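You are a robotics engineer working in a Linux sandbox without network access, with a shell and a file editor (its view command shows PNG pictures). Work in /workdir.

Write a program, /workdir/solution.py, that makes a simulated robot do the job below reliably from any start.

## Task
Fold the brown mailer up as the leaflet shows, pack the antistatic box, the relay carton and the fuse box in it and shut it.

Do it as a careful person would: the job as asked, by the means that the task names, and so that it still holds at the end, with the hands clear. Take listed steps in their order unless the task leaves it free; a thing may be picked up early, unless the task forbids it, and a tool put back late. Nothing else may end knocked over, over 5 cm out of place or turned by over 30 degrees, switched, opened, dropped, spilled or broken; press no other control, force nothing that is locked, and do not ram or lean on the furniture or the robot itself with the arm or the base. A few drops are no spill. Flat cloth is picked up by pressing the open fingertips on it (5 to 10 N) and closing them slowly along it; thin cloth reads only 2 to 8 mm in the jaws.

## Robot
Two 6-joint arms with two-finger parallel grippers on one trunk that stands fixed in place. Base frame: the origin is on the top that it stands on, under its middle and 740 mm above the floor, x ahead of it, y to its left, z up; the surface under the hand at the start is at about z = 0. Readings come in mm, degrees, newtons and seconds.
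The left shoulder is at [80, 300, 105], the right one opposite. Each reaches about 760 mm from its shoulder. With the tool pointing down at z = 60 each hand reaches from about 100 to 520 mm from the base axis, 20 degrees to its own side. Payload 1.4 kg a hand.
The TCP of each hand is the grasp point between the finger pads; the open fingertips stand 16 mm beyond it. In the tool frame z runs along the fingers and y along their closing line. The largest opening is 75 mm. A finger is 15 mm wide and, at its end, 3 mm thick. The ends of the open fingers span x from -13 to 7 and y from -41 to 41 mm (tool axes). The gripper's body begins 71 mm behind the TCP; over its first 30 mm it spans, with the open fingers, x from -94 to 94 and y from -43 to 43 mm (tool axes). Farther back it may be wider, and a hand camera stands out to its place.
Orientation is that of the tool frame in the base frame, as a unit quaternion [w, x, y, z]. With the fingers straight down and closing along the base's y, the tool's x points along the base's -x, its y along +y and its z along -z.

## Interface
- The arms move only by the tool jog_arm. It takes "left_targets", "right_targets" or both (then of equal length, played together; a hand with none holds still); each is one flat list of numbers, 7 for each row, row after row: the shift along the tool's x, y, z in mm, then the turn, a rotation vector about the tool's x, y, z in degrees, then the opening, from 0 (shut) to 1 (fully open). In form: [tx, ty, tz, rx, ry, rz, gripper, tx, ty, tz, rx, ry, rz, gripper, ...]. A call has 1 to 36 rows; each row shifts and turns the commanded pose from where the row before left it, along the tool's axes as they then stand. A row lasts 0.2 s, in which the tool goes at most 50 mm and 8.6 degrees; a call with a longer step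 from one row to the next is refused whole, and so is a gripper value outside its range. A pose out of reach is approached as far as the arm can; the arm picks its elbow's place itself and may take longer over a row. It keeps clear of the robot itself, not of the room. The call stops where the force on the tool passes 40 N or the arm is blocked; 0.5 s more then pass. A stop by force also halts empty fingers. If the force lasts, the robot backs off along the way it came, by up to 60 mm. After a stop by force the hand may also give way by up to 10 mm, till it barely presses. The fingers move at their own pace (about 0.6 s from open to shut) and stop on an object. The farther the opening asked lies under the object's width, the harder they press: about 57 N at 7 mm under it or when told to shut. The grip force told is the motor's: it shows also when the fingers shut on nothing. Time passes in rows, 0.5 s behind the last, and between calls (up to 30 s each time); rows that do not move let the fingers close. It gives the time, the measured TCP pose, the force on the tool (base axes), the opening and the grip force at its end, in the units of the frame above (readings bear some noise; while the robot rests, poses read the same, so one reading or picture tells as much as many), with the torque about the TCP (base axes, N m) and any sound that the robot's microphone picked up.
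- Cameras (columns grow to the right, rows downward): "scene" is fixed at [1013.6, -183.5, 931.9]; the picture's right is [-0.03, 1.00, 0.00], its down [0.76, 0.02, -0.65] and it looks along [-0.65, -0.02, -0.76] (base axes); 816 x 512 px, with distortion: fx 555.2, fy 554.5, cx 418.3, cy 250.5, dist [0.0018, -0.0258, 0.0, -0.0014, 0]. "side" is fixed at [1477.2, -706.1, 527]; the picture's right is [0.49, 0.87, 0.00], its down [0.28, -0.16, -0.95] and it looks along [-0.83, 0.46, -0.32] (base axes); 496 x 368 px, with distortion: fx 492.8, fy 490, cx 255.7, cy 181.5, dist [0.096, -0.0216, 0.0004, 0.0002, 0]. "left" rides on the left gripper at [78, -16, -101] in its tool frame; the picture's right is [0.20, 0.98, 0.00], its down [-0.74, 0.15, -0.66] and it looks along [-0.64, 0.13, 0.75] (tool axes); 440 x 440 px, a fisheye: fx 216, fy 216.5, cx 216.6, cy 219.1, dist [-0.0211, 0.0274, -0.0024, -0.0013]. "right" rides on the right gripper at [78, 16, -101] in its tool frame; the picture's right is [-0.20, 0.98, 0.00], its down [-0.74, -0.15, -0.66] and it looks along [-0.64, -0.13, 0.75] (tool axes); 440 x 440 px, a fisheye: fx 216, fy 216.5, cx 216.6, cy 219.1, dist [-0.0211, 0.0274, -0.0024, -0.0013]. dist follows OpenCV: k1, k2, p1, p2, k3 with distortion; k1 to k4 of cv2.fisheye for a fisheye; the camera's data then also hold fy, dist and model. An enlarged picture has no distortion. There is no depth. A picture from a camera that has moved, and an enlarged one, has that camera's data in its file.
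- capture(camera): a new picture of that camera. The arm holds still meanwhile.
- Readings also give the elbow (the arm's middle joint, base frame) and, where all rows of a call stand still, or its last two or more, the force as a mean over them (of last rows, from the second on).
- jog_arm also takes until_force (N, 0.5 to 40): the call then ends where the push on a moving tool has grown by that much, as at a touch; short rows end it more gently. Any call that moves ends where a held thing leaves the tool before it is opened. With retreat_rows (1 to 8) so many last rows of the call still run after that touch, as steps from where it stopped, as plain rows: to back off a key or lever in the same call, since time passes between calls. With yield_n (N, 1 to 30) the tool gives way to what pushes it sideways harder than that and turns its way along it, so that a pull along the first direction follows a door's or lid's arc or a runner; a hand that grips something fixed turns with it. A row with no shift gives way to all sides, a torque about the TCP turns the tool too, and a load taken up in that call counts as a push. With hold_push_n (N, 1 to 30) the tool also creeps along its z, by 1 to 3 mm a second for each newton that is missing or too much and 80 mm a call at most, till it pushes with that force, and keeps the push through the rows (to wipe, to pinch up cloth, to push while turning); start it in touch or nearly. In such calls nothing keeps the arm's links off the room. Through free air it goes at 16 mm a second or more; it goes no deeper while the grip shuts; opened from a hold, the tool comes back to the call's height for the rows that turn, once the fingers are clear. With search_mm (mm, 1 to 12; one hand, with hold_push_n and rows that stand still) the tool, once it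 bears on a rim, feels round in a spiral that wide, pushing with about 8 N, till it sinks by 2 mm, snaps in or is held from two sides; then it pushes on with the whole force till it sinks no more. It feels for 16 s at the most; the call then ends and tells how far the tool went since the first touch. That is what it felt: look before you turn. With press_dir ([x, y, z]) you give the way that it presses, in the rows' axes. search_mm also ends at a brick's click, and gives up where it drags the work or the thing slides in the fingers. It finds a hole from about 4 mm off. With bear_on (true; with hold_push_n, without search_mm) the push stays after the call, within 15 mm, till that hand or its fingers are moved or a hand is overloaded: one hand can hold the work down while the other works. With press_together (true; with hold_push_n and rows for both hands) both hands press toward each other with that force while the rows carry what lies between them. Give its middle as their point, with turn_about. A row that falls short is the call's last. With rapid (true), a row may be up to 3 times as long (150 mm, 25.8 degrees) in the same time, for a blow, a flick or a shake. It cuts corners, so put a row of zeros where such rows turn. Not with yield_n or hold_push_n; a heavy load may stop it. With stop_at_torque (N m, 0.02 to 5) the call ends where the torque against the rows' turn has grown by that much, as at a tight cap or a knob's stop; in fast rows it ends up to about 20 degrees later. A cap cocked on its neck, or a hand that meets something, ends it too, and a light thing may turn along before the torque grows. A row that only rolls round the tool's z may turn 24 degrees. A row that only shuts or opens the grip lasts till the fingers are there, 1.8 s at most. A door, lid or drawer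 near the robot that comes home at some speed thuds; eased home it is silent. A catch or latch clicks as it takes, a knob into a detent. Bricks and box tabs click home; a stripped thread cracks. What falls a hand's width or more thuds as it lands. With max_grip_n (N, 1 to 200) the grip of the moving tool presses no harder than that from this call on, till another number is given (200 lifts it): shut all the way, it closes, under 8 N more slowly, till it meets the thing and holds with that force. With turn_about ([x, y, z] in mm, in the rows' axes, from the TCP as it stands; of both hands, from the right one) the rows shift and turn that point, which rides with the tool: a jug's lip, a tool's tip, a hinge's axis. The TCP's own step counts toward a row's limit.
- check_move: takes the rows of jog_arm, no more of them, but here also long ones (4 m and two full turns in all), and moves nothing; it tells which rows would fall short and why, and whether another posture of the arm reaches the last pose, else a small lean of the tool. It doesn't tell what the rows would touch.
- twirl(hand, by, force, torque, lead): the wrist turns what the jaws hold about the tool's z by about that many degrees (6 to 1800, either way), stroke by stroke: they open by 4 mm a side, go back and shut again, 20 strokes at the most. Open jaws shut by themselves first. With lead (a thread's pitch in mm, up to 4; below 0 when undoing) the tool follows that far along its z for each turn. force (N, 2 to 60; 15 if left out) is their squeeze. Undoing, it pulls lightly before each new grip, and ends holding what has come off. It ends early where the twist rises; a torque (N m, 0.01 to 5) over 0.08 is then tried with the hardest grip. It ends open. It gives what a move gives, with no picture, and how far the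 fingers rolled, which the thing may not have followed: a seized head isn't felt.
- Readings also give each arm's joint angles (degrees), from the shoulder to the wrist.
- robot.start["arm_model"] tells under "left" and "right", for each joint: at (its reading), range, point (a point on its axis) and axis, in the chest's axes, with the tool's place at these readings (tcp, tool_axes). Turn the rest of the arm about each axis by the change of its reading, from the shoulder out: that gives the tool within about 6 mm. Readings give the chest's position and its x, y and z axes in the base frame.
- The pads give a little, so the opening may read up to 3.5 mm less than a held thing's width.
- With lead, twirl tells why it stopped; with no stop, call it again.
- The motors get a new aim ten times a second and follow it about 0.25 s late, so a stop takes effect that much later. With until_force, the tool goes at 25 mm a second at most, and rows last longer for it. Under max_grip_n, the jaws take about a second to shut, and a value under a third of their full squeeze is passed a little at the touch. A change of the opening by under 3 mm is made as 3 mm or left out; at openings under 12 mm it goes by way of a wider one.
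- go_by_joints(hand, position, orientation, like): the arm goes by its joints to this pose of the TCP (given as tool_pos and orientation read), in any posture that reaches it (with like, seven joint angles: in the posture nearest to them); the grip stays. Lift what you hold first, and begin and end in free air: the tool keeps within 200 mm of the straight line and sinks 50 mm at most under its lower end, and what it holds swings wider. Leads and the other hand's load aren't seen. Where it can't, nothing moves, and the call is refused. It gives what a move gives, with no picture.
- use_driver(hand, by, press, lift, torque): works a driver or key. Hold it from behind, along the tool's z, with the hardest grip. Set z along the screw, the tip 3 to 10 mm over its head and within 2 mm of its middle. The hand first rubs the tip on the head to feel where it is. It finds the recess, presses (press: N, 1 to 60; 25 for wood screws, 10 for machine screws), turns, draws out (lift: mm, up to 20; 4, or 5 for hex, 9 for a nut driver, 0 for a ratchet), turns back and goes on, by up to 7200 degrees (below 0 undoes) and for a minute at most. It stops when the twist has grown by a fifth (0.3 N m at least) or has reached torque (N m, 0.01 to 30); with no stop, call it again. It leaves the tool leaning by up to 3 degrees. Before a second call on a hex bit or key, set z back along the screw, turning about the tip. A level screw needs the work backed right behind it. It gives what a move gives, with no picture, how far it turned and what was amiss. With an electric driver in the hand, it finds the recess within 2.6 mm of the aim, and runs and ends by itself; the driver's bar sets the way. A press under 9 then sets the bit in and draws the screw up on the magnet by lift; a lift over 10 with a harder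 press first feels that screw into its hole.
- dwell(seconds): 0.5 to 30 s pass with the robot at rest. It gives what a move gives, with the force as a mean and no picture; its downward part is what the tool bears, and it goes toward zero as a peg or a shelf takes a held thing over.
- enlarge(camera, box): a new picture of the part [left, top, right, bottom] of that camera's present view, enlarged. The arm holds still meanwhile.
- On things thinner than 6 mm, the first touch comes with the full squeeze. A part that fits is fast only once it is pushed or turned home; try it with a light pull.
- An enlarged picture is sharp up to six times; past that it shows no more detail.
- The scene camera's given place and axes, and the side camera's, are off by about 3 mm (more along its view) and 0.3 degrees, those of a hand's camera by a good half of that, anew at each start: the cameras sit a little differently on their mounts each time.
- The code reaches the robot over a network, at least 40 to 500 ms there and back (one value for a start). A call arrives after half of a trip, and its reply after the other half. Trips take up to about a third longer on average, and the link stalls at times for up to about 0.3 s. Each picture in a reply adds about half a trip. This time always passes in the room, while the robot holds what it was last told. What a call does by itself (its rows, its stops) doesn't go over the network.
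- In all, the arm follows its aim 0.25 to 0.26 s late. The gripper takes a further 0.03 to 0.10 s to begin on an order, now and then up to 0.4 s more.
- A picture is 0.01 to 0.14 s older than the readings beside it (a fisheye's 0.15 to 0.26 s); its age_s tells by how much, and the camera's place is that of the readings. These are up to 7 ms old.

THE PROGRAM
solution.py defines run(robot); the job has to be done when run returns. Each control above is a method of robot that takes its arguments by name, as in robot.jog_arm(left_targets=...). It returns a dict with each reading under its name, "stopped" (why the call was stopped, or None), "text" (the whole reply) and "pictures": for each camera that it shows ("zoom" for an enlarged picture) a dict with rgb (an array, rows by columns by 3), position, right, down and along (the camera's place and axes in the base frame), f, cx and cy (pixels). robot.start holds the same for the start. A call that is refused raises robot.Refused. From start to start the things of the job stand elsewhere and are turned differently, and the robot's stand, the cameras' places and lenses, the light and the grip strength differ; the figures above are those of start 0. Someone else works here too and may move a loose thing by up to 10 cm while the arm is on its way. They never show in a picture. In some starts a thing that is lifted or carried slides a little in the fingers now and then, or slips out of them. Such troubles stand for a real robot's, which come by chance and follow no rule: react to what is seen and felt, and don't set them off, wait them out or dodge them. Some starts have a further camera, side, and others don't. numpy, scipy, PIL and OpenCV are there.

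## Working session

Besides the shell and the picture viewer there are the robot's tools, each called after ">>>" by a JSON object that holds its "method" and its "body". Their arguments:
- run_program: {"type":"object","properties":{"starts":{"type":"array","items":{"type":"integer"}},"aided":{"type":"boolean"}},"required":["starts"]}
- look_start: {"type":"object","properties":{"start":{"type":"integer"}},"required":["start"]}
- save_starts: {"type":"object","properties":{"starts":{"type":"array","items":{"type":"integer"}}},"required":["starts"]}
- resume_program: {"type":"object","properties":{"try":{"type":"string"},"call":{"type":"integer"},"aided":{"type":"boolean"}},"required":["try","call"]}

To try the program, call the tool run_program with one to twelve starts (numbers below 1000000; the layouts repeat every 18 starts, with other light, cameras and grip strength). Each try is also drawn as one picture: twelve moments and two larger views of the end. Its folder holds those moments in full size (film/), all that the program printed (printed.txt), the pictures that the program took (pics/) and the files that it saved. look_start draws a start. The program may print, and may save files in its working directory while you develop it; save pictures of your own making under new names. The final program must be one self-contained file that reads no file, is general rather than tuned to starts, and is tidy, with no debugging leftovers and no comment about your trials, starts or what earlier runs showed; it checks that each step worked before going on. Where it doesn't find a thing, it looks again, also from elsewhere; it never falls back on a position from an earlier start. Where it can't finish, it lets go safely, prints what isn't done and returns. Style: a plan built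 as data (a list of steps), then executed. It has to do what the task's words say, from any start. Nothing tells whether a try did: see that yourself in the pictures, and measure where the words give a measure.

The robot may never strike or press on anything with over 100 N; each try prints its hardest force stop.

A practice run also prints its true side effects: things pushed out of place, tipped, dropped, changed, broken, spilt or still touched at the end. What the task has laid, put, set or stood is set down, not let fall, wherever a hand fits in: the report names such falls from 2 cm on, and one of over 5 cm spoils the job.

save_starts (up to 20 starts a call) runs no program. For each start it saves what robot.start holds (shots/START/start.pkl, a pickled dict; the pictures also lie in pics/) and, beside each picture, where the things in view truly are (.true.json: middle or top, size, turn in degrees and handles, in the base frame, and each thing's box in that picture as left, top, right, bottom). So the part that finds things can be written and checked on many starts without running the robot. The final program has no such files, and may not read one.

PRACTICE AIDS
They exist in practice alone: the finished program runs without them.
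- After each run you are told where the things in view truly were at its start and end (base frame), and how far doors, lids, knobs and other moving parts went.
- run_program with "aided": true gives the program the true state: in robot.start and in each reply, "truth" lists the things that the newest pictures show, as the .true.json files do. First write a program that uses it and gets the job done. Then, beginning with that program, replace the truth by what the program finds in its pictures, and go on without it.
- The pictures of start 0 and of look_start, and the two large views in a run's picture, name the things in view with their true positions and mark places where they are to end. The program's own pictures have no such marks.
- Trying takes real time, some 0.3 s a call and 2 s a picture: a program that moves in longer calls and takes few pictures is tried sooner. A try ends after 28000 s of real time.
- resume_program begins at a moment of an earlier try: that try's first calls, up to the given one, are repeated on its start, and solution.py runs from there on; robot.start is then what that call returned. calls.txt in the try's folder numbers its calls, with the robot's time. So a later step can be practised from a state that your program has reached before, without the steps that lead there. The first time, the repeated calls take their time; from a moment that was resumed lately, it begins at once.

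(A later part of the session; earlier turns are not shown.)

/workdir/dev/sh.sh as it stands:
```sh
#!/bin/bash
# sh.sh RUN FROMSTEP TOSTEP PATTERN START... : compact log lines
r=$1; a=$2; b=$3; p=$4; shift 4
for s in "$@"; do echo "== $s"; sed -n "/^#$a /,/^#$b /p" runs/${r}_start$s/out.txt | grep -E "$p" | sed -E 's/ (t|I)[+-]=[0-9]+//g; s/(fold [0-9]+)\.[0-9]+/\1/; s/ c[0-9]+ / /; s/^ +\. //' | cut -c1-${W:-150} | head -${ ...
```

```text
truly, parts that move: brown mailer front wall turns from 90 (shut) to 0 (open) degrees: 0 at the start, 0 to 148 on the way, 89.2 at the end; brown mailer left front ear turns from 90 (shut) to 0 (open) degrees: -0 at the start, -30.8 to 161.6 on the way, 89.6 at the end; brown mailer right front ear turns from 90 (shut) to 0 (open) degrees: -0 at the start, -30.8 to 151 on the way, 89.6 at the end; brown mailer left outer wall turns from 90 (shut) to 0 (open) degrees: 0 at the start, -0.1 to 90.4 on the way, 89.6 at the end; brown mailer right outer wall turns from 90 (shut) to 0 (open) degrees: 0 at the start, -2.9 to 90.4 on the way, 89.6 at the end; brown mailer left wall top turns from 90 (shut) to 0 (open) degrees: 0 at the start, -1.1 to 98.6 on the way, 91.5 at the end; brown mailer left inner wall turns from 90 (shut) to 0 (open) degrees: 0 at the start, 0 to 116.5 on the way, 87.9 at the end; brown mailer right wall top turns from 90 (shut) to 0 (open) degrees: 0 at the start, -0.8 to 99.1 on the way, 94.5 at the end

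start 67: the program ran to its end; ended at 1078 s after 637 calls; force stops 0; side effects: none; picture: runs/069_start67/film.png
truly, at the start (base frame, mm): brown mailer middle [255.0, 81.0, 2.0], turned 139.0 degrees; antistatic box middle [314.0, -328.0, 9.0], turned -46.0 degrees; brown mailer inside top [253.0, 78.0, 3.0], turned 139.0 degrees; relay carton middle [568.0, -166.0, 9.0], turned -147.0 degrees; fuse box middle [408.0, -397.0, 9.0], turned -17.0 degrees; brown mailer front wall middle [321.0, 156.0, 2.0], turned to 0.0 degrees (shut 90.0, open 0.0); brown mailer right front ear middle [219.0, 244.0, 2.0], turned to 0.0 degrees (shut 90.0, open 0.0); brown mailer left front ear middle [422.0, 67.0, 2.0], turned to 0.0 degrees (shut 90.0, open 0.0); brown mailer left lid wing middle [216.0, -151.0, 2.0], turned to 0.0 degrees (shut 90.0, open 0.0); brown mailer left inner wall middle [418.0, -62.0, 2.0], turned to 0.0 degrees (shut 90.0, open 0.0); brown mailer left back ear middle [292.0, -83.0, 2.0], turned to 0.0 degrees (shut 90.0, open 0.0); brown mailer left wall top middle [391.0, -38.0, 2.0], turned to 0.0 degrees (shut 90.0, open 0.0); brown mailer right outer wall middle [148.0, 174.0, 2.0], turned to 0.0 degrees (shut 90.0, open 0.0); brown mailer left outer wall middle [363.0, -13.0, 2.0], turned to 0.0 degrees (shut 90.0, open 0.0); brown mailer right wall top middle [120.0, 199.0, 2.0], turned to 0.0 degrees (shut 90.0, open 0.0); brown mailer right inner wall middle [92.0, 223.0, 2.0], turned to 0.0 degrees (shut 90.0, open 0.0)
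truly, at the end (base frame, mm): brown mailer middle [344.0, -28.0, 2.0], turned 91.0 degrees; antistatic box middle [318.0, -66.0, 12.0], turned 91.0 degrees; brown mailer inside top [340.0, -28.0, 3.0], turned 91.0 degrees; relay carton middle [373.0, 11.0, 12.0], turned -88.0 degrees; fuse box middle [377.0, -74.0, 12.0], turned 91.0 degrees; brown mailer right wall top middle [342.0, 77.0, 69.0], turned to 92.0 degrees (shut 90.0, open 0.0); brown mailer left wall top middle [345.0, -134.0, 69.0], turned to 93.7 degrees (shut 90.0, open 0.0); brown mailer right front ear middle [379.0, 77.0, 35.0], turned to 89.6 degrees (shut 90.0, open 0.0); brown mailer right outer wall middle [342.0, 80.0, 36.0], turned to 89.6 degrees (shut 90.0, open 0.0); brown mailer left front ear middle [382.0, -133.0, 35.0], turned to 89.6 degrees (shut 90.0, open 0.0); brown mailer left outer wall middle [345.0, -137.0, 36.0], turned to 89.6 degrees (shut 90.0, open 0.0); brown mailer right lid wing middle [342.0, 67.0, 42.0], turned to 93.5 degrees (shut 90.0, open 0.0); brown mailer right inner wall middle [342.0, 73.0, 36.0], turned to 87.4 degrees (shut 90.0, open 0.0); brown mailer left lid wing middle [345.0, -125.0, 42.0], turned to 91.1 degrees (shut 90.0, open 0.0); brown mailer left inner wall middle [345.0, -130.0, 36.0], turned to 85.7 degrees (shut 90.0, open 0.0); brown mailer right back ear middle [306.0, 76.0, 34.0], turned to 89.6 degrees (shut 90.0, open 0.0)
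truly, parts that move: brown mailer front wall turns from 90 (shut) to 0 (open) degrees: 0 at the start, 0 to 146.5 on the way, 89.2 at the end; brown mailer right front ear turns from 90 (shut) to 0 (open) degrees: 0 at the start, -27.3 to 158.7 on the way, 89.6 at the end; brown mailer left front ear turns from 90 (shut) to 0 (open) degrees: 0 at the start, -27.3 to 150.1 on the way, 89.6 at the end; brown mailer left lid wing turns from 90 (shut) to 0 (open) degrees: 0 at the start, -1.6 to 168.6 on the way, 91.1 at the end; brown mailer left inner wall turns from 90 (shut) to 0 (open) degrees: 0 at the start, 0 to 114.3 on the way, 85.7 at the end; brown mailer left back ear turns from 90 (shut) to 0 (open) degrees: 0 at the start, -73.1 to 166.4 on the way, 89.6 at the end; brown mailer left wall top turns from 90 (shut) to 0 (open) degrees: 0 at the start, -1.1 to 98.2 on the way, 93.7 at the end; brown mailer right outer wall turns from 90 (shut) to 0 (open) degrees: 0 at the start, 0 to 90.5 on the way, 89.6 at the end
```

```bash
cd /workdir; cat > dev/ov.sh <<'E'
#!/bin/bash
# ov.sh RUN : retries and troubles per start
for d in runs/$1_start*; do s=${d##*start}; echo "== $s: $(awk '/^#/{if(n>1)printf "%s x%d; ",k,n; k=$1; n=0} /^ look/{n++} END{if(n>1)printf "%s x%d",k,n}' $d/out.txt) clicks $(grep -o 'click' $d/out.txt | wc -l) $(tail -2 $d/out.txt | head -1 | grep -o ' L=.*')"; grep -vE '^( |#|END)' $d/out.txt | cut -c1-130 | sort | uniq -c; done
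E
chmod +x dev/ov.sh; dev/ov.sh 069; W=170 N=60 dev/sh.sh 069 6 7 '.' 62
```

```text
== 54: #5 x2;  clicks 4 
== 55: #1 x2; #5 x2;  clicks 4 
== 56: #10 x2;  clicks 4 
== 57: #1 x3;  clicks 4 
== 58: #1 x2; #25 x3;  clicks 4 
      1 set the things aside: the fuse box is not in the fingers
== 59: #1 x3; #5 x2; #6 x2; #19 x2;  clicks 4 
      1 pack the antistatic box: the antistatic box is not in the fingers
== 60: #1 x2; #19 x2;  clicks 4 
      1 pack the antistatic box: the antistatic box is not in the fingers
== 61: #6 x5; #7 x2;  clicks 4 
== 62: #1 x2; #6 x6 clicks 0 
      1 FAILED pry up the front wall
== 63: #1 x2;  clicks 4 
== 66: #1 x2; #5 x2; #25 x3;  clicks 4 
== 67: #1 x2; #5 x2;  clicks 4 
== 62
#6 pry up the front wall t=321
pry down r(58,-106,-5) e(-0,-1,-0) o73.9 g0 F58.6,-142.6,-6.1/56.6,-68.8,-3.1 N1/18  (-0.1,1.6,-0.3)
pry shut r(57,-108,-5) e(-1,-3,-1) o53.1 g12 F57.8,-134.7,-5.9/56.7,-81.7,-3.9 N0/20  (-0.4,-3.4,0.7)
  NOTE right hand out of reach, approached as far as the arm can: row 1 (row 1: the arm can't take that pose from this posture; short by 0.0 mm and 3.0 degrees)
pry down r(65,-112,-5) e(1,-1,0) o75.0 g0 F65.9,-149.9,-5.7/64.9,-74.9,-4.3 N0/23  (-1.3,-1.3,-0.3)
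pry shut r(66,-108,-5) e(1,3,0) o56.7 g14 F66.5,-136.5,-6.1/65.4,-79.8,-4.3 N1/22  (-1.5,-4.3,-0.3)
pry down r(64,-110,-5) e(1,-1,-0) o75.0 g0 F64.8,-147.9,-5.7/64.1,-72.9,-4.5 N1/23  (-2.2,-0.3,-1.3)
pry shut r(64,-105,-5) e(1,4,-0) o56.9 g7 F64.8,-133.0,-6.4/64.2,-76.1,-4.5 N1/22  (-3.4,-2.2,-0.3)
pry 12 r(64,-101,2) e(-0,3,1) o52.5 g0 F64.3,-126.9,6.7/63.6,-75.2,-2.6 N1/21  (-3.4,-2.2,-0.3)
pry 37 r(64,-93,13) e(-0,6,-0) o51.9 g0 F64.1,-114.0,27.4/64.4,-71.6,-2.4 N1/25  (-3.4,-2.2,-0.3)
 look10 0.84 t=393 M=(305,-39,92) moved(-4.7,-8.7,-0.4) err(-0.2,-2.6,-0.1) F=0[0]
pry down r(59,-106,-4) e(-0,-1,-0) o74.1 g0 F59.4,-143.2,-5.8/58.6,-69.1,-2.6 N1/19  (0.2,2.6,0.1)
pry shut r(59,-108,-4) e(-0,-3,-0) o52.9 g8 F58.9,-134.6,-5.4/58.5,-81.7,-3.5 N1/19  (-0.1,-2.4,0.1)
  NOTE right hand out of reach, approached as far as the arm can: row 1 (row 1: the arm can't take that pose from this posture; short by 0.0 mm and 3.0 degrees)
pry down r(67,-115,-4) e(1,-2,1) o75.0 g0 F66.8,-152.2,-3.9/66.7,-77.2,-3.8 N1/23  (-2.9,0.8,-0.9)
pry shut r(67,-107,-5) e(2,6,0) o53.5 g10 F67.5,-133.6,-5.5/67.2,-80.1,-4.0 N1/23  (-3.0,-1.2,-0.9)
pry down r(64,-106,-4) e(1,-1,1) o75.0 g1 F64.4,-143.3,-4.0/64.0,-68.3,-3.5 N1/21  (-4.7,4.9,-1.9)
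pry shut r(65,-100,-4) e(1,5,0) o56.7 g14 F64.9,-128.0,-5.3/64.5,-71.3,-3.6 N1/20  (-4.8,2.9,-1.9)
pry 12 r(64,-96,3) e(-0,3,1) o50.8 g0 F64.4,-121.2,7.7/64.0,-71.3,-1.8 N1/21  (-4.9,1.9,-0.9)
pry 37 r(64,-88,14) e(-1,6,-0) o50.4 g0 F63.7,-108.9,28.2/64.2,-67.9,-1.1 N1/24  (-4.9,1.9,-0.9)
  NOTE right hand out of reach, approached as far as the arm can: row 1 (row 1: the arm can't take that pose from this posture; short by 0.0 mm and 4.0 degrees)
 look11 0.83 t=462 M=(308,-46,91) moved(-7.1,-2.8,-1.0) err(-1.1,-3.7,-0.1) F=0[0]
pry down r(60,-105,-2) e(-1,-0,-0) o74.5 g0 F60.5,-142.4,-3.8/59.0,-67.9,-0.6 N1/18 W+=6 (1.1,3.7,0.1)
pry shut r(59,-108,-3) e(-1,-3,-1) o52.1 g1 F59.9,-133.9,-3.9/59.0,-81.9,-2.0 N1/18 W+=6 (0.9,-1.3,1.1)
  NOTE right hand out of reach, approached as far as the arm can: row 1 (row 1: the arm can't take that pose from this posture; short by 0.0 mm and 3.0 degrees)
pry down r(63,-113,-3) e(1,-1,0) o75.0 g1 F64.3,-150.5,-3.3/62.7,-75.5,-2.6 N1/20 W+=6 (-0.0,1.8,0.1)
pry shut r(64,-107,-3) e(1,6,-0) o55.0 g6 F64.4,-134.4,-3.9/63.1,-79.4,-2.5 N1/20 W+=6 (-1.1,-1.2,0.1)
pry down r(58,-103,-3) e(0,-1,0) o75.0 g0 F58.8,-140.5,-3.3/58.0,-65.5,-2.5 N1/22 W+=6 (-2.0,2.8,-0.9)
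pry shut r(58,-100,-3) e(0,3,-0) o61.3 g14 F58.8,-130.1,-4.0/57.9,-68.9,-2.6 N1/22 W+=6 (-3.0,0.9,-0.9)
pry 12 r(58,-97,6) e(-0,2,2) o61.3 g14 F58.2,-127.3,11.0/57.2,-66.9,0.1 N1/23 F=12 W+=6 (-3.0,0.9,-0.9)
pry 37 r(57,-87,16) e(-1,7,-1) o50.8 g0 F57.6,-107.3,30.3/57.4,-65.9,0.8 N1/23 W+=6 (-2.1,-0.2,-0.9)
 look12 0.81 t=530 M=(311,-50,91) moved(-3.8,-2.9,-0.2) err(-0.7,-1.8,-0.3) F=1[2]
pry down r(55,-105,-5) e(-1,-0,-0) o74.1 g0 F56.1,-142.1,-6.2/54.6,-68.1,-3.8 N1/17 W+=6 (0.7,1.8,0.3)
pry shut r(55,-107,-5) e(-1,-2,-1) o57.1 g11 F55.9,-135.6,-6.1/54.9,-78.5,-4.2 N1/19 W+=6 (0.5,-5.2,0.3)
pry down r(59,-109,-5) e(0,-1,-1) o74.5 g0 F59.6,-146.6,-6.9/58.3,-72.2,-3.5 N1/20 W+=6 (1.5,-5.2,0.3)
pry shut r(58,-114,-5) e(-0,-5,-1) o57.1 g13 F58.6,-142.1,-6.4/58.1,-85.0,-4.5 N0/20 W+=6 (-0.7,-10.2,1.3)
pry down r(59,-117,-5) e(0,-1,-0) o74.5 g0 F60.2,-154.5,-7.0/58.4,-80.1,-3.9 N1/20 W+=6 (-0.7,-10.2,1.3)
pry shut r(59,-120,-6) e(-0,-3,-1) o59.0 g9 F59.7,-149.2,-6.6/58.5,-90.3,-4.6 N0/20 W+=6 (-1.8,-15.2,2.3)
pry 12 r(57,-115,1) e(-1,4,0) o51.0 g0 F57.9,-140.2,4.5/57.0,-89.8,-3.1 N1/20 W+=6 (-1.9,-16.2,2.3)
pry 37 r(58,-108,11) e(-0,7,-2) o50.4 g0 F58.9,-129.0,24.8/58.1,-86.6,-2.4 N1/22 W+=6 (-1.9,-16.2,2.3)
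 look13 0.80 t=604 M=(326,-51,93) moved(-1.4,-15.2,2.3) err(-0.7,-1.0,-0.0) F=0[2]
slide [140   0   3] [-140    0    3] [-10.5   3.1   0. ] [-9.4  1.8  0. ] z [np.float64(1.0), np.float64(2.0)] N10/9 T=0 (15.2,22.0,-2.0)
slide [140   0   3] [-140    0    3] [-0.6 -1.1  0. ] [ 0.6 -2.2  0. ] z [np.float64(1.0), np.float64(2.0)] N10/10 T=0 (19.7,29.7,-2.0)
 look14 0.82 t=623 M=(296,-34,92) moved(-1.5,-5.1,1.5) err(-0.8,-1.1,0.1)
pry down r(58,-105,-5) e(-0,-1,-0) o73.9 g0 F58.8,-142.0,-6.1/57.9,-68.2,-3.4 N1/19 T=0 W+=6 (0.8,1.1,-0.1)
pry shut r(58,-106,-5) e(-0,-2,-1) o60.1 g10 F58.3,-136.4,-5.8/57.8,-76.4,-3.9 N1/19 T=0 W+=6 (0.6,-4.9,-0.1)
  NOTE right hand out of reach, approached as far as the arm can: row 1 (row 1: the arm can't take that pose from this posture; short by 0.0 mm and 3.0 degrees)
pry down r(64,-106,-5) e(0,-1,0) o75.0 g0 F64.2,-143.9,-5.4/63.0,-68.9,-4.2 N1/21 T=0 W+=6 (-1.3,0.1,-1.1)
pry shut r(64,-103,-5) e(1,2,0) o60.9 g11 F64.5,-133.8,-5.5/63.4,-73.0,-4.0 N1/22 T=0 W+=6 (-1.4,-3.9,-1.1)
pry down r(62,-106,-5) e(0,-1,-0) o74.8 g0 F62.0,-142.9,-5.5/61.3,-68.2,-3.9 N1/20 T=0 W+=6 (-2.2,2.2,-2.1)
pry shut r(62,-104,-5) e(1,0,-0) o58.6 g10 F62.9,-133.1,-5.5/62.1,-74.5,-4.0 N1/19 T=0 W+=6 (-3.4,-2.8,-1.1)
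pry 12 r(62,-102,4) e(-0,1,2) o58.6 g10 F62.6,-131.0,9.4/61.6,-73.4,-1.0 N1/20 F=12 T=0 W+=6 (-3.4,-2.8,-1.1)
pry 37 r(61,-92,14) e(-1,6,0) o52.7 g0 F61.3,-113.9,29.2/61.1,-70.8,-1.0 N1/22 T=0 W+=6 (-3.4,-3.8,-1.1)
  NOTE right hand out of reach, approached as far as the arm can: row 1 (row 1: the arm can't take that pose from this posture; short by 0.0 mm and 4.0 degrees)
 look15 0.81 t=699 M=(305,-40,91) moved(-5.9,-8.2,-0.5) err(-0.5,-2.5,-0.3) F=1[2]
FAILED pry up the front wall
```

```bash
cd /workdir; ls; wc -l src/*; cat solution.py; ls runs | tail -15
```

```text
dev
out
pics
runs
shots
solution.py
src
start0
      0 src/__pycache__
    315 src/core.py
    352 src/fold.py
     85 src/hand.py
      6 src/head.txt
    450 src/job.py
    103 src/plan.py
     88 src/shape.py
    284 src/sight.py
    214 src/track.py
   1897 total
import sys; sys.path.insert(0,'/workdir/dev')
from tap import *
def run(robot): go(robot,aid=False)
067_start52
067_start53
068_start49
069_start54
069_start55
069_start56
069_start57
069_start58
069_start59
069_start60
069_start61
069_start62
069_start63
069_start66
069_start67wc: src/__pycache__: Is a directory
```

```bash
cd /workdir; cat src/fold.py
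```

```text
from hand import *


# ---------------------------------------------------------------- folding
# A crease keeps a little over half of the angle that it was bent to, so every panel is bent well past its place.

LEANING = -15        # the lid's angle while its flaps are creased: leaning back, the wings swing clear of the side walls


def pry(hand, edge, out, width, camera, angle):
    """Raise a flat flap: one fingertip pins it at its crease, the other takes its edge, and the hand tips over.

    Both fingertips are first pressed down alike; from the pose that this gives, the whole press is moved to the pinning one."""
    edge, out, camera = (np.array([*v, 0.0]) for v in (edge, out, camera))
    R = axes(-UP, camera)
    side = -np.sign(R[:, 1] @ out)

    def pinning(p, turn, opening, **options):
        return hand.way(at(p, rot(np.cross(out, UP) * turn) @ R, finger(side, opening)), **options)

    pin, wide, press = edge - (width - 0.5) * out + 3 * UP, min(75, width + 9), -20 * UP
    hand.go(pinning(pin + 100 * UP, -2, wide, grip=wide, straight=False))
    for tries_left in (2, 1, 0):
        hand.reach(pinning(pin + 9 * UP, -2, wide, grip=wide))
        hand.go(pinning(pin, -2, wide), pinning(pin, -2, wide, force=press), speed=50, still=1)
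        level = hand.local(hand.arm.true())
        hand.go(hand.way(level, force=press, tip=finger(side, width - 6)), still=1)
        hand.job.note("pry down", hand)
        landed, opening = hand.tip(finger(side, hand.arm.opening)), hand.grip(width - 16, 11, 6)
        hand.job.note("pry shut", hand)
        amiss = opening + 3 - width          # how far from its place the pinning fingertip stands
        if abs(amiss) < 2.7 or not tries_left:
            break
        dragged = hand.tip(finger(side, hand.grip(min(opening + 4, 75)))) - landed
        pin += out * (dragged @ out + np.clip(amiss, -5, 3))
        hand.lift(12)
    R, tip = level[:3, :3], finger(side, opening)
    pin = hand.tip(tip)
    for turn in (12, angle + 2):
        hand.go(pinning(pin, turn, opening, force=0.9 * press, tip=tip), speed=60, turn=30)
        hand.job.note(f"pry {turn}", hand)
    hand.go(pinning(pin, angle + 2, opening, grip=min(opening + 4, 75), force=0.2 * press, tip=tip), still=1)
    hand.grip(75, 200, 3)
    pin[2] = 3
    hand.go(pinning(pin + 7 * UP, angle, opening), pinning(pin + 47 * UP - 7 * out, angle, opening),
            pinning(pin + 107 * UP - 7 * out, 0, opening), speed=120)


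def raise_back(hand, holder, angles):
    """Pinch the raised wing, roll lid and back wall over the base, and bend the lid back on the return."""
    def pinch(wing, back=0, lid=0, x=140, gap=0):
        return frame("wing+", {"back": back, "lid": lid, "wing+": wing}) @ pose((x, 200, 1.5 + gap), axes((-1, 0, 0), (0, -1, 0)))

    first, wing = angles["back"], angles["wing" + hand.side]
    holder.hold((170, -10, 3), lean(0, 35, 90), 19, 0)
    if first < 20:
        R = pinch(52)[:3, :3]
        edge = apply(frame("wing+", {"wing+": wing}), (155.4, 200, 1.5)) + 10 * R[:, 1] * np.sign(R[2, 1])
        scoop = lambda depth: pose(edge + (depth - 16) * R[:, 2], R)
        hand.reach(hand.way(pose(70 * UP) @ scoop(-20), 38, straight=False), hand.way(scoop(-12)))
        hand.go(hand.way(scoop(17)), speed=50)
        hand.go(hand.way(pinch(40, x=154, gap=10)), hand.way(pinch(55, x=154, gap=15)), hand.way(pinch(55, gap=8)), hand.way(pinch(55)), speed=40)
    else:
        hand.reach(hand.way(pinch(wing, first, angles["lid"], 215), 55, straight=False), hand.way(pinch(wing, first, angles["lid"])))
    if hand.grip(0, 200, 5) < 1:
        raise Failed("the wing is not in the fingers")
    hand.job.note("pinch", hand)
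    rolled = lambda back, **options: hand.way(pinch(np.interp(back, (15, 90, 150, 170), (55, 5, -15, -25)), back), **options)
    for backs in ((15, 30, 45), (60, 75, 90), (105, 120, 135), (150, 160, 170)):
        if backs[-1] > first:
            hand.go(*[rolled(back) for back in backs if back > first], speed=80, turn=30)
            hand.job.note(f"roll {backs[-1]}", hand)
    for force in (18, 22, 25, 28, 28):
        hand.go(rolled(170, force=-force * UP), speed=60, still=8)
        hand.job.note("press", hand)
        if hand.tip()[2] < 32:
            break
    hand.go(rolled(165), Way(pose(110 * UP) @ rolled(170).T), speed=80)
    for back, lid, angle in ((120, 10, -5), (100, 0, 0), (90, -20, 15), (90, -40, 25), (90, -60, 40), (85, -30, 20)):
        hand.go(hand.way(pinch(angle, back, lid)), speed=80, turn=30)
        hand.job.note(f"back {back} {lid}", hand)
    hand.grip(38, rows=3)
    hand.go(Way(hand.arm.true() @ pose((0, 0, -70))))
    holder.lift()


def raise_front(hand, holder):
    """Slip the fingertips under the front wall's edge and push it over along its arc."""
    def on_wall(angle, radius, inward=0.0, onward=0.0, up=0, **options):
        share = np.clip((angle - 30) / 60, 0, 1)
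        out, on = np.array([0, -cos(angle), sin(angle)]), np.array([0, sin(angle), cos(angle)])
        R = lean(-30 + 30 * share, 45 - 10 * share, -5 + 5 * share)
        return hand.to(np.array([28, -66.6, 1.5 + up]) + radius * out, R, force=onward * on - inward * out, **options)

    def where():
        _, y, z = hand.tip() - (0, -66.6, 1.5)
        return np.degrees(np.arctan2(z, -y)), np.hypot(y, z)

    holder.hold((45, 27, 3), lean(0, 32, 0), 19, 30)
    hand.reach(on_wall(0, 86, up=90, grip=0, straight=False), on_wall(0, 86, up=1))
    hand.go(on_wall(1, 68), on_wall(1, 66, 4, 1), speed=40, still=1)
    angle, extra = 0, 1.5
    for _ in range(20):
        before, (angle, radius) = angle, where()
        aim, extra = 12 + 1.1 * angle, np.clip(extra + 0.2 * (8 - angle + before), 0, 7)
        if aim > 145:
            hand.go(on_wall(152, 55, 3, 20), speed=50, still=12)
            hand.job.note("press", hand)
            break
        radius = max(55, min(radius, 68) - 3 * (aim > 45))
        hand.go(on_wall(aim, radius, 4 * np.clip((70 - aim) / 30, 0, 1), 1.5 + 0.03 * aim + extra), speed=50)
        hand.job.note(f"front {aim:.0f}", hand)
    hand.go(*[on_wall(a, 55) for a in (140, 110, 80) if a < angle + 15], on_wall(70, 115), speed=80)
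    holder.lift()


def fold_ear(hand, wall, wall_angle, first, last):
    """Sweep an ear from angle `first` round into the box, and on to angle `last`."""
    ear, end = wall + " ear+", 1 if wall == "back" else -1
    keys = ({-20: (-3, 62, 44, 28), 45: (-5, 58, 60, 31), 135: (-8, 56, 65, 32)} if wall == "back" else
            {-60: (0, 15, 110, 36), 0: (0, 25, 120, 36), 135: (15, 35, 135, 34)})
    grips = {-38: (60, 20), -20: (54, 17), 0: (48, 14), 20: (46, 8), 35: (46, 5)} if wall == "back" else {0: (46, 5)}

    def behind(angle, out=0, off=0, push=0.0, up=0, **options):
        (toward, tilt, camera, height), (radius, gap) = between(angle, keys), between(angle, grips)
        F = frame(ear, {wall: wall_angle, ear: angle})
        p = apply(F, (105 + radius + out, end * (66.6 + height), -gap - off)) + up * UP
        return hand.to(p, lean(toward, tilt, camera), force=push * F[:3, 2], **options)

    if wall == "back" and first < 40:
        hand.go(behind(max(first, -15), 48, -15, up=60, grip=0, straight=False), behind(first, 34, -9), behind(first, 6, 11), speed=120)
    else:
        hand.go(behind(first, 0, 12, up=80 - 35 * (wall == "back"), grip=0, straight=False), behind(first, 0, 12), speed=120)
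    hand.go(behind(first), speed=60)
    for angles in ((-30, -20, -10, 0), (20, 35, 50), (70, 90, 110), (130, 150, last)):
        ways = [behind(a, push=1.5) for a in angles if a > first]
        if ways:
            hand.go(*ways, speed=60)
            hand.job.note(f"{wall} ear {angles[-1]}", hand)
    hand.go(behind(145), behind(120), behind(90), behind(65, 0, 3), behind(55, 29, 7, up=15), speed=100)
    hand.lift()


def hold_front(hand, angle):
    """Pinch the front wall, stand it upright and press on it. Left to lean, it would let a side wall pass upright."""
    def pinch(angle, back=0, **options):
        T = frame("front", {"front": angle}) @ at((65, -109, 1.5), axes((-sin(30), cos(30), 0), (1, 0, 0)))
        return hand.way(T @ pose((0, 0, -back)), **options)

    angle = max(angle, 78)
    hand.reach(pinch(angle, 70, grip=56, straight=False), pinch(angle, 32))
    hand.reach(pinch(angle), speed=80)
    if hand.grip(0, 200, 5) < 1:
        raise Failed("the front wall is not in the fingers")
    hand.job.note("wall pinch", hand)
    hand.go(pinch(angle, force=-5 * UP), pinch(89.5, force=-8 * UP), pinch(89.5, force=-16 * UP), speed=50, still=1)
    hand.job.note("wall held", hand)


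def at_side(hand, x, z, tilt, opening=0, force=(0, 0), **options):
    """A way that puts the outer fingertip at (x, z) of the side wall's middle."""
    return hand.to((x, -6, z), lean(0, tilt, 90), opening, np.array([force[0], 0, force[1]]), finger(-1, opening), **options)


def round_side(hand, angle, radius, tilt, opening=0):
    return at_side(hand, 108 + radius * cos(angle), 1.5 + radius * sin(angle), tilt, opening, (-sin(angle), cos(angle)))


def raise_side(hand, overhangs):
    """Slip the fingertips under the end of a side panel, which is pried up or overhangs the table, and stand it up."""
    low = -14 if overhangs else 4
    hand.reach(at_side(hand, 266, 70, 44, straight=False), at_side(hand, 260 + 6 * overhangs, low + 3, 44), within=1.2)
    hand.go(at_side(hand, 250, low, 44), at_side(hand, 241, low, 45, force=(-1, -1)), at_side(hand, 231, 16, 55, force=(-1, 0)),
            at_side(hand, 217, 22, 58, force=(-1, 0)), speed=40)
    hand.job.note("in", hand)
    for angle, tilt in ((18, 58), (28, 66), (40, 72), (55, 70), (75, 64), (95, 58)):
        x, _, z = hand.tip()
        hand.go(round_side(hand, angle, max(106, np.hypot(x - 108, z) - 5), tilt), speed=70)
        hand.job.note(f"raise {angle}", hand)
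    hand.go(at_side(hand, 135, 105, 62), at_side(hand, 195, 90, 70), at_side(hand, 225, 130, 55), speed=120)


def roll_side(hand):
    """Take the side panel between the fingers and roll its inner wall over, pressing close to the wall's top so that this bends first."""
    hand.go(at_side(hand, 235, 95, 70, 32, straight=False), at_side(hand, 190, 62, 72, 32), speed=140, still=2)
    hand.go(*[round_side(hand, angle, 86, tilt, 32) for angle, tilt in ((52, 72), (70, 68), (86, 65), (100, 62))], speed=60, still=1)
    hand.job.note("again", hand)
    where = lambda: hand.tip(finger(-1, 32))[0]
    x = np.clip(where() - 3, 88, 100)
    hand.go(at_side(hand, x + 3, 86, 62, 32, (-3, -2)), at_side(hand, x - 3, 81, 47, 32, (-4, -5)), speed=50)
    hand.job.note("over 81", hand)
    for ease in (0, 1, 2):
        for step, z, tilt, inward, down in ((-4, 76, 40, 2.5, 7), (-1, 69, 34, 1, 8), (0, 58, 27, 0.7, 9), (-6, 45, 14, 1, 7)):
            x = np.clip(where() + step, 72, 96)
            hand.go(at_side(hand, x, z, tilt, 32, (ease - inward, -down)), speed=50)
            hand.job.note(f"over {z}", hand)
        if hand.lag()[2] < 12:
            break
        hand.go(at_side(hand, x + 9, 80, 40, 32), speed=50, still=2)
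    else:
        hand.go(at_side(hand, 135, 105, 55, 32), at_side(hand, 225, 130, 55, 32), speed=80)
        raise Failed("the inner wall doesn't go down")
    x = np.clip(where() + 8, 80, 90)
    hand.go(*[at_side(hand, x + step, z, tilt, 32, (-3, -5)) for step, z, tilt in ((0, 32, 5), (0, 24, 0), (2, 18, -6))], speed=40)
    hand.job.note("in", hand)


def lock_side(hand):
    """Pinch the double wall and draw it down over the slots, then press on its top until the tabs click."""
    if hand.grip(0, 200, 4) < 5:
        raise Failed("the double wall is not in the fingers")
    hand.go(at_side(hand, 104, 26, 0), speed=40)
    for attempt in range(3):
        hand.job.note("shut", hand)
        if hand.arm.opening < 9.6:
            break
        hand.grip(0 if attempt % 2 else max(0.8, hand.arm.opening - 9), 200, 3)
    width = hand.arm.opening
    for less in (1.5, 2.0, 2.6):
        hand.grip(max(width - less, 0))
        if hand.arm.squeeze < 24:
            break
    opening, squeeze = hand.arm.grip, min(hand.arm.squeeze, 22)
    hand.go(at_side(hand, 104 - opening / 2, hand.tip()[2] - 2, 0, opening, (0, -squeeze)),
            at_side(hand, 104 - opening / 2, 12, 0, opening, (0, -1.25 * squeeze)), speed=25, still=2)
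    hand.job.note("down", hand)
    middle = hand.tip()[0]
    hand.ease()
    hand.go(hand.to((middle, -6, 14), lean(0, 0, 90), 24), still=3)
    hand.go(hand.to((middle - 3, -6, 100), lean(0, 0, 90)))
    hand.grip(0, rows=2)
    top = lambda z, force: hand.to((middle - 0.5, -6, z), lean(0, 0, 90), force=-force * UP)
    hand.reach(top(80, 0))
    for force in (22, 30):
        if hand.rig.heard.count("click") < 2:
            hand.go(top(71, 0 if force < 30 else 22), top(71, force), speed=40, still=3)
            hand.job.note("top", hand)
    hand.lift()


def crease_tuck(hand, lid):
    """Pinch the tuck flap at its end and bend it forward; its spring is what will hold the lid shut."""
    def pinch(angle, lid=LEANING, x=73, **options):
        return hand.way(frame("tuck", {"back": 89, "lid": lid, "tuck": angle}) @ at((x, 298, 1.5), axes((-1, 0, 0), (0, -1, 0))), **options)

    first = hand.job.angles["tuck"]
    hand.reach(pinch(first, lid, 160, grip=55, straight=False), pinch(first, lid), within=2)
    hand.grip(0, 200, 5)
    hand.job.note("pinch", hand)
    if lid > -8:
        hand.go(*[pinch(first, angle) for angle in (*np.arange(lid - 15, -30, -15), -35, LEANING)], speed=100)
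    for angle in (30, 60, 90, 112, np.interp(first, (30, 45, 60), (130, 146, 138))):
        if angle > first:
            hand.go(pinch(max(angle - 15, first)), pinch(angle), speed=100)
            hand.job.note(f"tuck {angle}", hand)
    hand.go(pinch(115), pinch(100), pinch(85), pinch(66, LEANING if lid < -8 else 0), speed=100)
    hand.grip(30, rows=3)
    hand.go(Way(hand.arm.true() @ pose((0, 0, -70))))


def start_wing(hand, lid):
    """Pinch a wing from above and start its crease; merely pushed, a flat wing would take the lid along."""
    def pinch(angle, lid=LEANING, up=0, **options):
        T = frame("wing+", {"back": 89, "lid": lid, "wing+": angle}) @ at((136, 220, 1.5), axes((-cos(72), -sin(72), 0), (-1, 0, 0)))
        return hand.way(T @ pose((0, 0, -up)), **options)

    first = hand.job.angles["wing" + hand.side]
    hand.reach(pinch(first, lid, 50, grip=40, straight=False), pinch(first, lid), within=2)
    hand.grip(0, 200, 5)
    hand.job.note("pinch", hand)
    hand.go(pinch(first, LEANING if lid < -8 else -35), pinch(25), pinch(48), pinch(70), speed=80, still=1)
    hand.job.note("start", hand)
    hand.go(pinch(52), pinch(35), speed=80)
    hand.grip(24, rows=3)
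    hand.go(pinch(35, up=50))


def crease_wing(hand, lid):
    """Sweep a wing on with one finger while the other passes behind the lid, then pinch the two together."""
    first = hand.job.angles["wing" + hand.side]
    if first < 25 or lid > -6:
        start_wing(hand, lid)
        first, lid = 33, LEANING
    F, R = frame("lid", {"back": 89, "lid": lid + 2}), axes((-cos(20), -sin(20), 0), (0, -1, 0))
    tip = finger(np.sign(R[2, 1]), 66)

    def behind(angle, gap=3, radius=45, push=0, up=0, **options):
        normal = np.array([-sin(angle), 0, cos(angle)])
        p = np.array([97 + radius * cos(angle), 190 + up, 1.5 + radius * sin(angle)]) - gap * normal
        return hand.way(F @ at(p, R, tip), 66, F[:3, :3] @ normal * push, tip, **options)

    hand.go(behind(15, 20, 115, up=40, straight=False), behind(first - 10, 20, 75), behind(first, 12), still=1)
    for angles in ((35, 45), (60, 75), (90, 105), (120, 135)):
        ways = [behind(a, push=2) for a in angles if a > first]
        if ways:
            hand.go(*ways, speed=60)
            hand.job.note(f"wing {angles[-1]}", hand)
    hand.go(behind(135))
    hand.grip(9, 200, 5)
    hand.job.note("pinch", hand)
    hand.grip(66, rows=3)
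    hand.go(behind(110), behind(90, 10), behind(70, 20, 60), behind(30, 20, 85), speed=100)


def shut_lid(hand, holder, first, spring):
    """Span the corner of lid and tuck flap with the fingers, squeeze it sharp, swing it into the box and press the lid home."""
    def corner(lid, tuck, out=0, wider=0, down=0.0, onward=0.0):
        F = frame("lid", {"back": 89, "lid": lid})
        a = apply(F, (5, np.interp(tuck, (75, 105), (226.5, 233.5)), 0))
        b = apply(frame("tuck", {"back": 89, "lid": lid, "tuck": tuck}), (5, 300.5, 0))
        inward, side = unit(np.cross((1, 0, 0), b - a)), np.array([1.0, 0, 0])
        inward *= np.sign(inward @ ((a + b) / 2 - apply(F, (5, 263.5, 1.5))))
        R = axes(inward * cos(60) - side * sin(60), inward * sin(60) + side * cos(60))
        return hand.to((a + b) / 2 - out * inward, R, min(75, np.linalg.norm(b - a) + wider), onward * F[:3, 2] - down * UP, EDGE)

    above, forward = corner(first, spring, 15, 20), np.clip(first + 20, 23, 34)      # leaning forward, the lid resists the fold
    hand.reach(Way(pose(hand.world()[:3, :3] @ (125, 0, 65)) @ above.T, 75, straight=False), Way(pose(45 * UP) @ above.T), above, within=2)
    for lid in (first, *[a for a in (-5, 10, forward + 3) if a > first]):
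        hand.go(corner(lid, spring, -2, 10, onward=1.2 * (lid > first)), speed=50)
    hand.job.note("lid", hand)
    for tuck, down, wider in ((spring, 0, 0), (max(76, spring + 5), 2, 0), (89, 3, 0), (103, 3.5, -2), (117, 4, -4), (120, 4, -7)):
        hand.follow(corner(forward, tuck, 0, wider, down, 0.6), 0.7)
        hand.job.note(f"fold {tuck:.0f}", hand)
    if hand.lag()[2] < -4:
        raise Failed("the finger has slipped off the tuck flap")
    for lid in ((forward + 43) / 2, 43):
        hand.follow(corner(lid, 120, 0, -9, 3, 0.6), 0.3)
        hand.job.note(f"lid {lid:.0f}", hand)
    hand.arm.trim *= 0.5         # from here on a wing would meet the holding fingers, and a hard push would slide the box
    hand.go(corner(43, 120, 0, -9, 2.5, 0.6))
    T = holder.arm.true()
    holder.go(Way(T), Way(pose(holder.world()[:3, :3] @ (60, 0, 35)) @ T), speed=120)
    for lid, down, gain in ((52, 2, 0), (61, 1.3, 0.15), (70, 0.5, 0.4)):
        hand.follow(corner(lid, 120, 0, -9, down, 0.6), gain)
        hand.job.note(f"lid {lid}", hand)
    start, level = hand.local(hand.arm.fk(hand.arm.goal)), pose(R=lean(0, 55, 0))
    rear = lambda opening: finger(np.sign(start[1, 1]), opening - 3, 7)
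    p = apply(start, rear(hand.arm.grip))
    for opening, share in ((38, 0.3), (52, 0.6), (70, 1)):
        hand.follow(hand.to(p, blend(start, level, share)[:3, :3], opening, -0.5 * UP, rear(opening)), 0.3)
        hand.job.note(f"open {opening}", hand)
    for z in (90, 80, 71):
        hand.follow(hand.to([*p[:2], z], level[:3, :3], 70, -2 * UP, rear(70)), 0.6)
        hand.job.note(f"down {z}", hand)
    hand.go(hand.to([*p[:2], 70], level[:3, :3], 70, -10 * UP, rear(70)), still=3)
    hand.lift(150)


def press_lid(hand):
    """Press the lid home, when its tuck flap is in the box."""
    hand.hold((5, -45, 72), lean(0, 40, 90), 12, 0)
    hand.lift(150)
```

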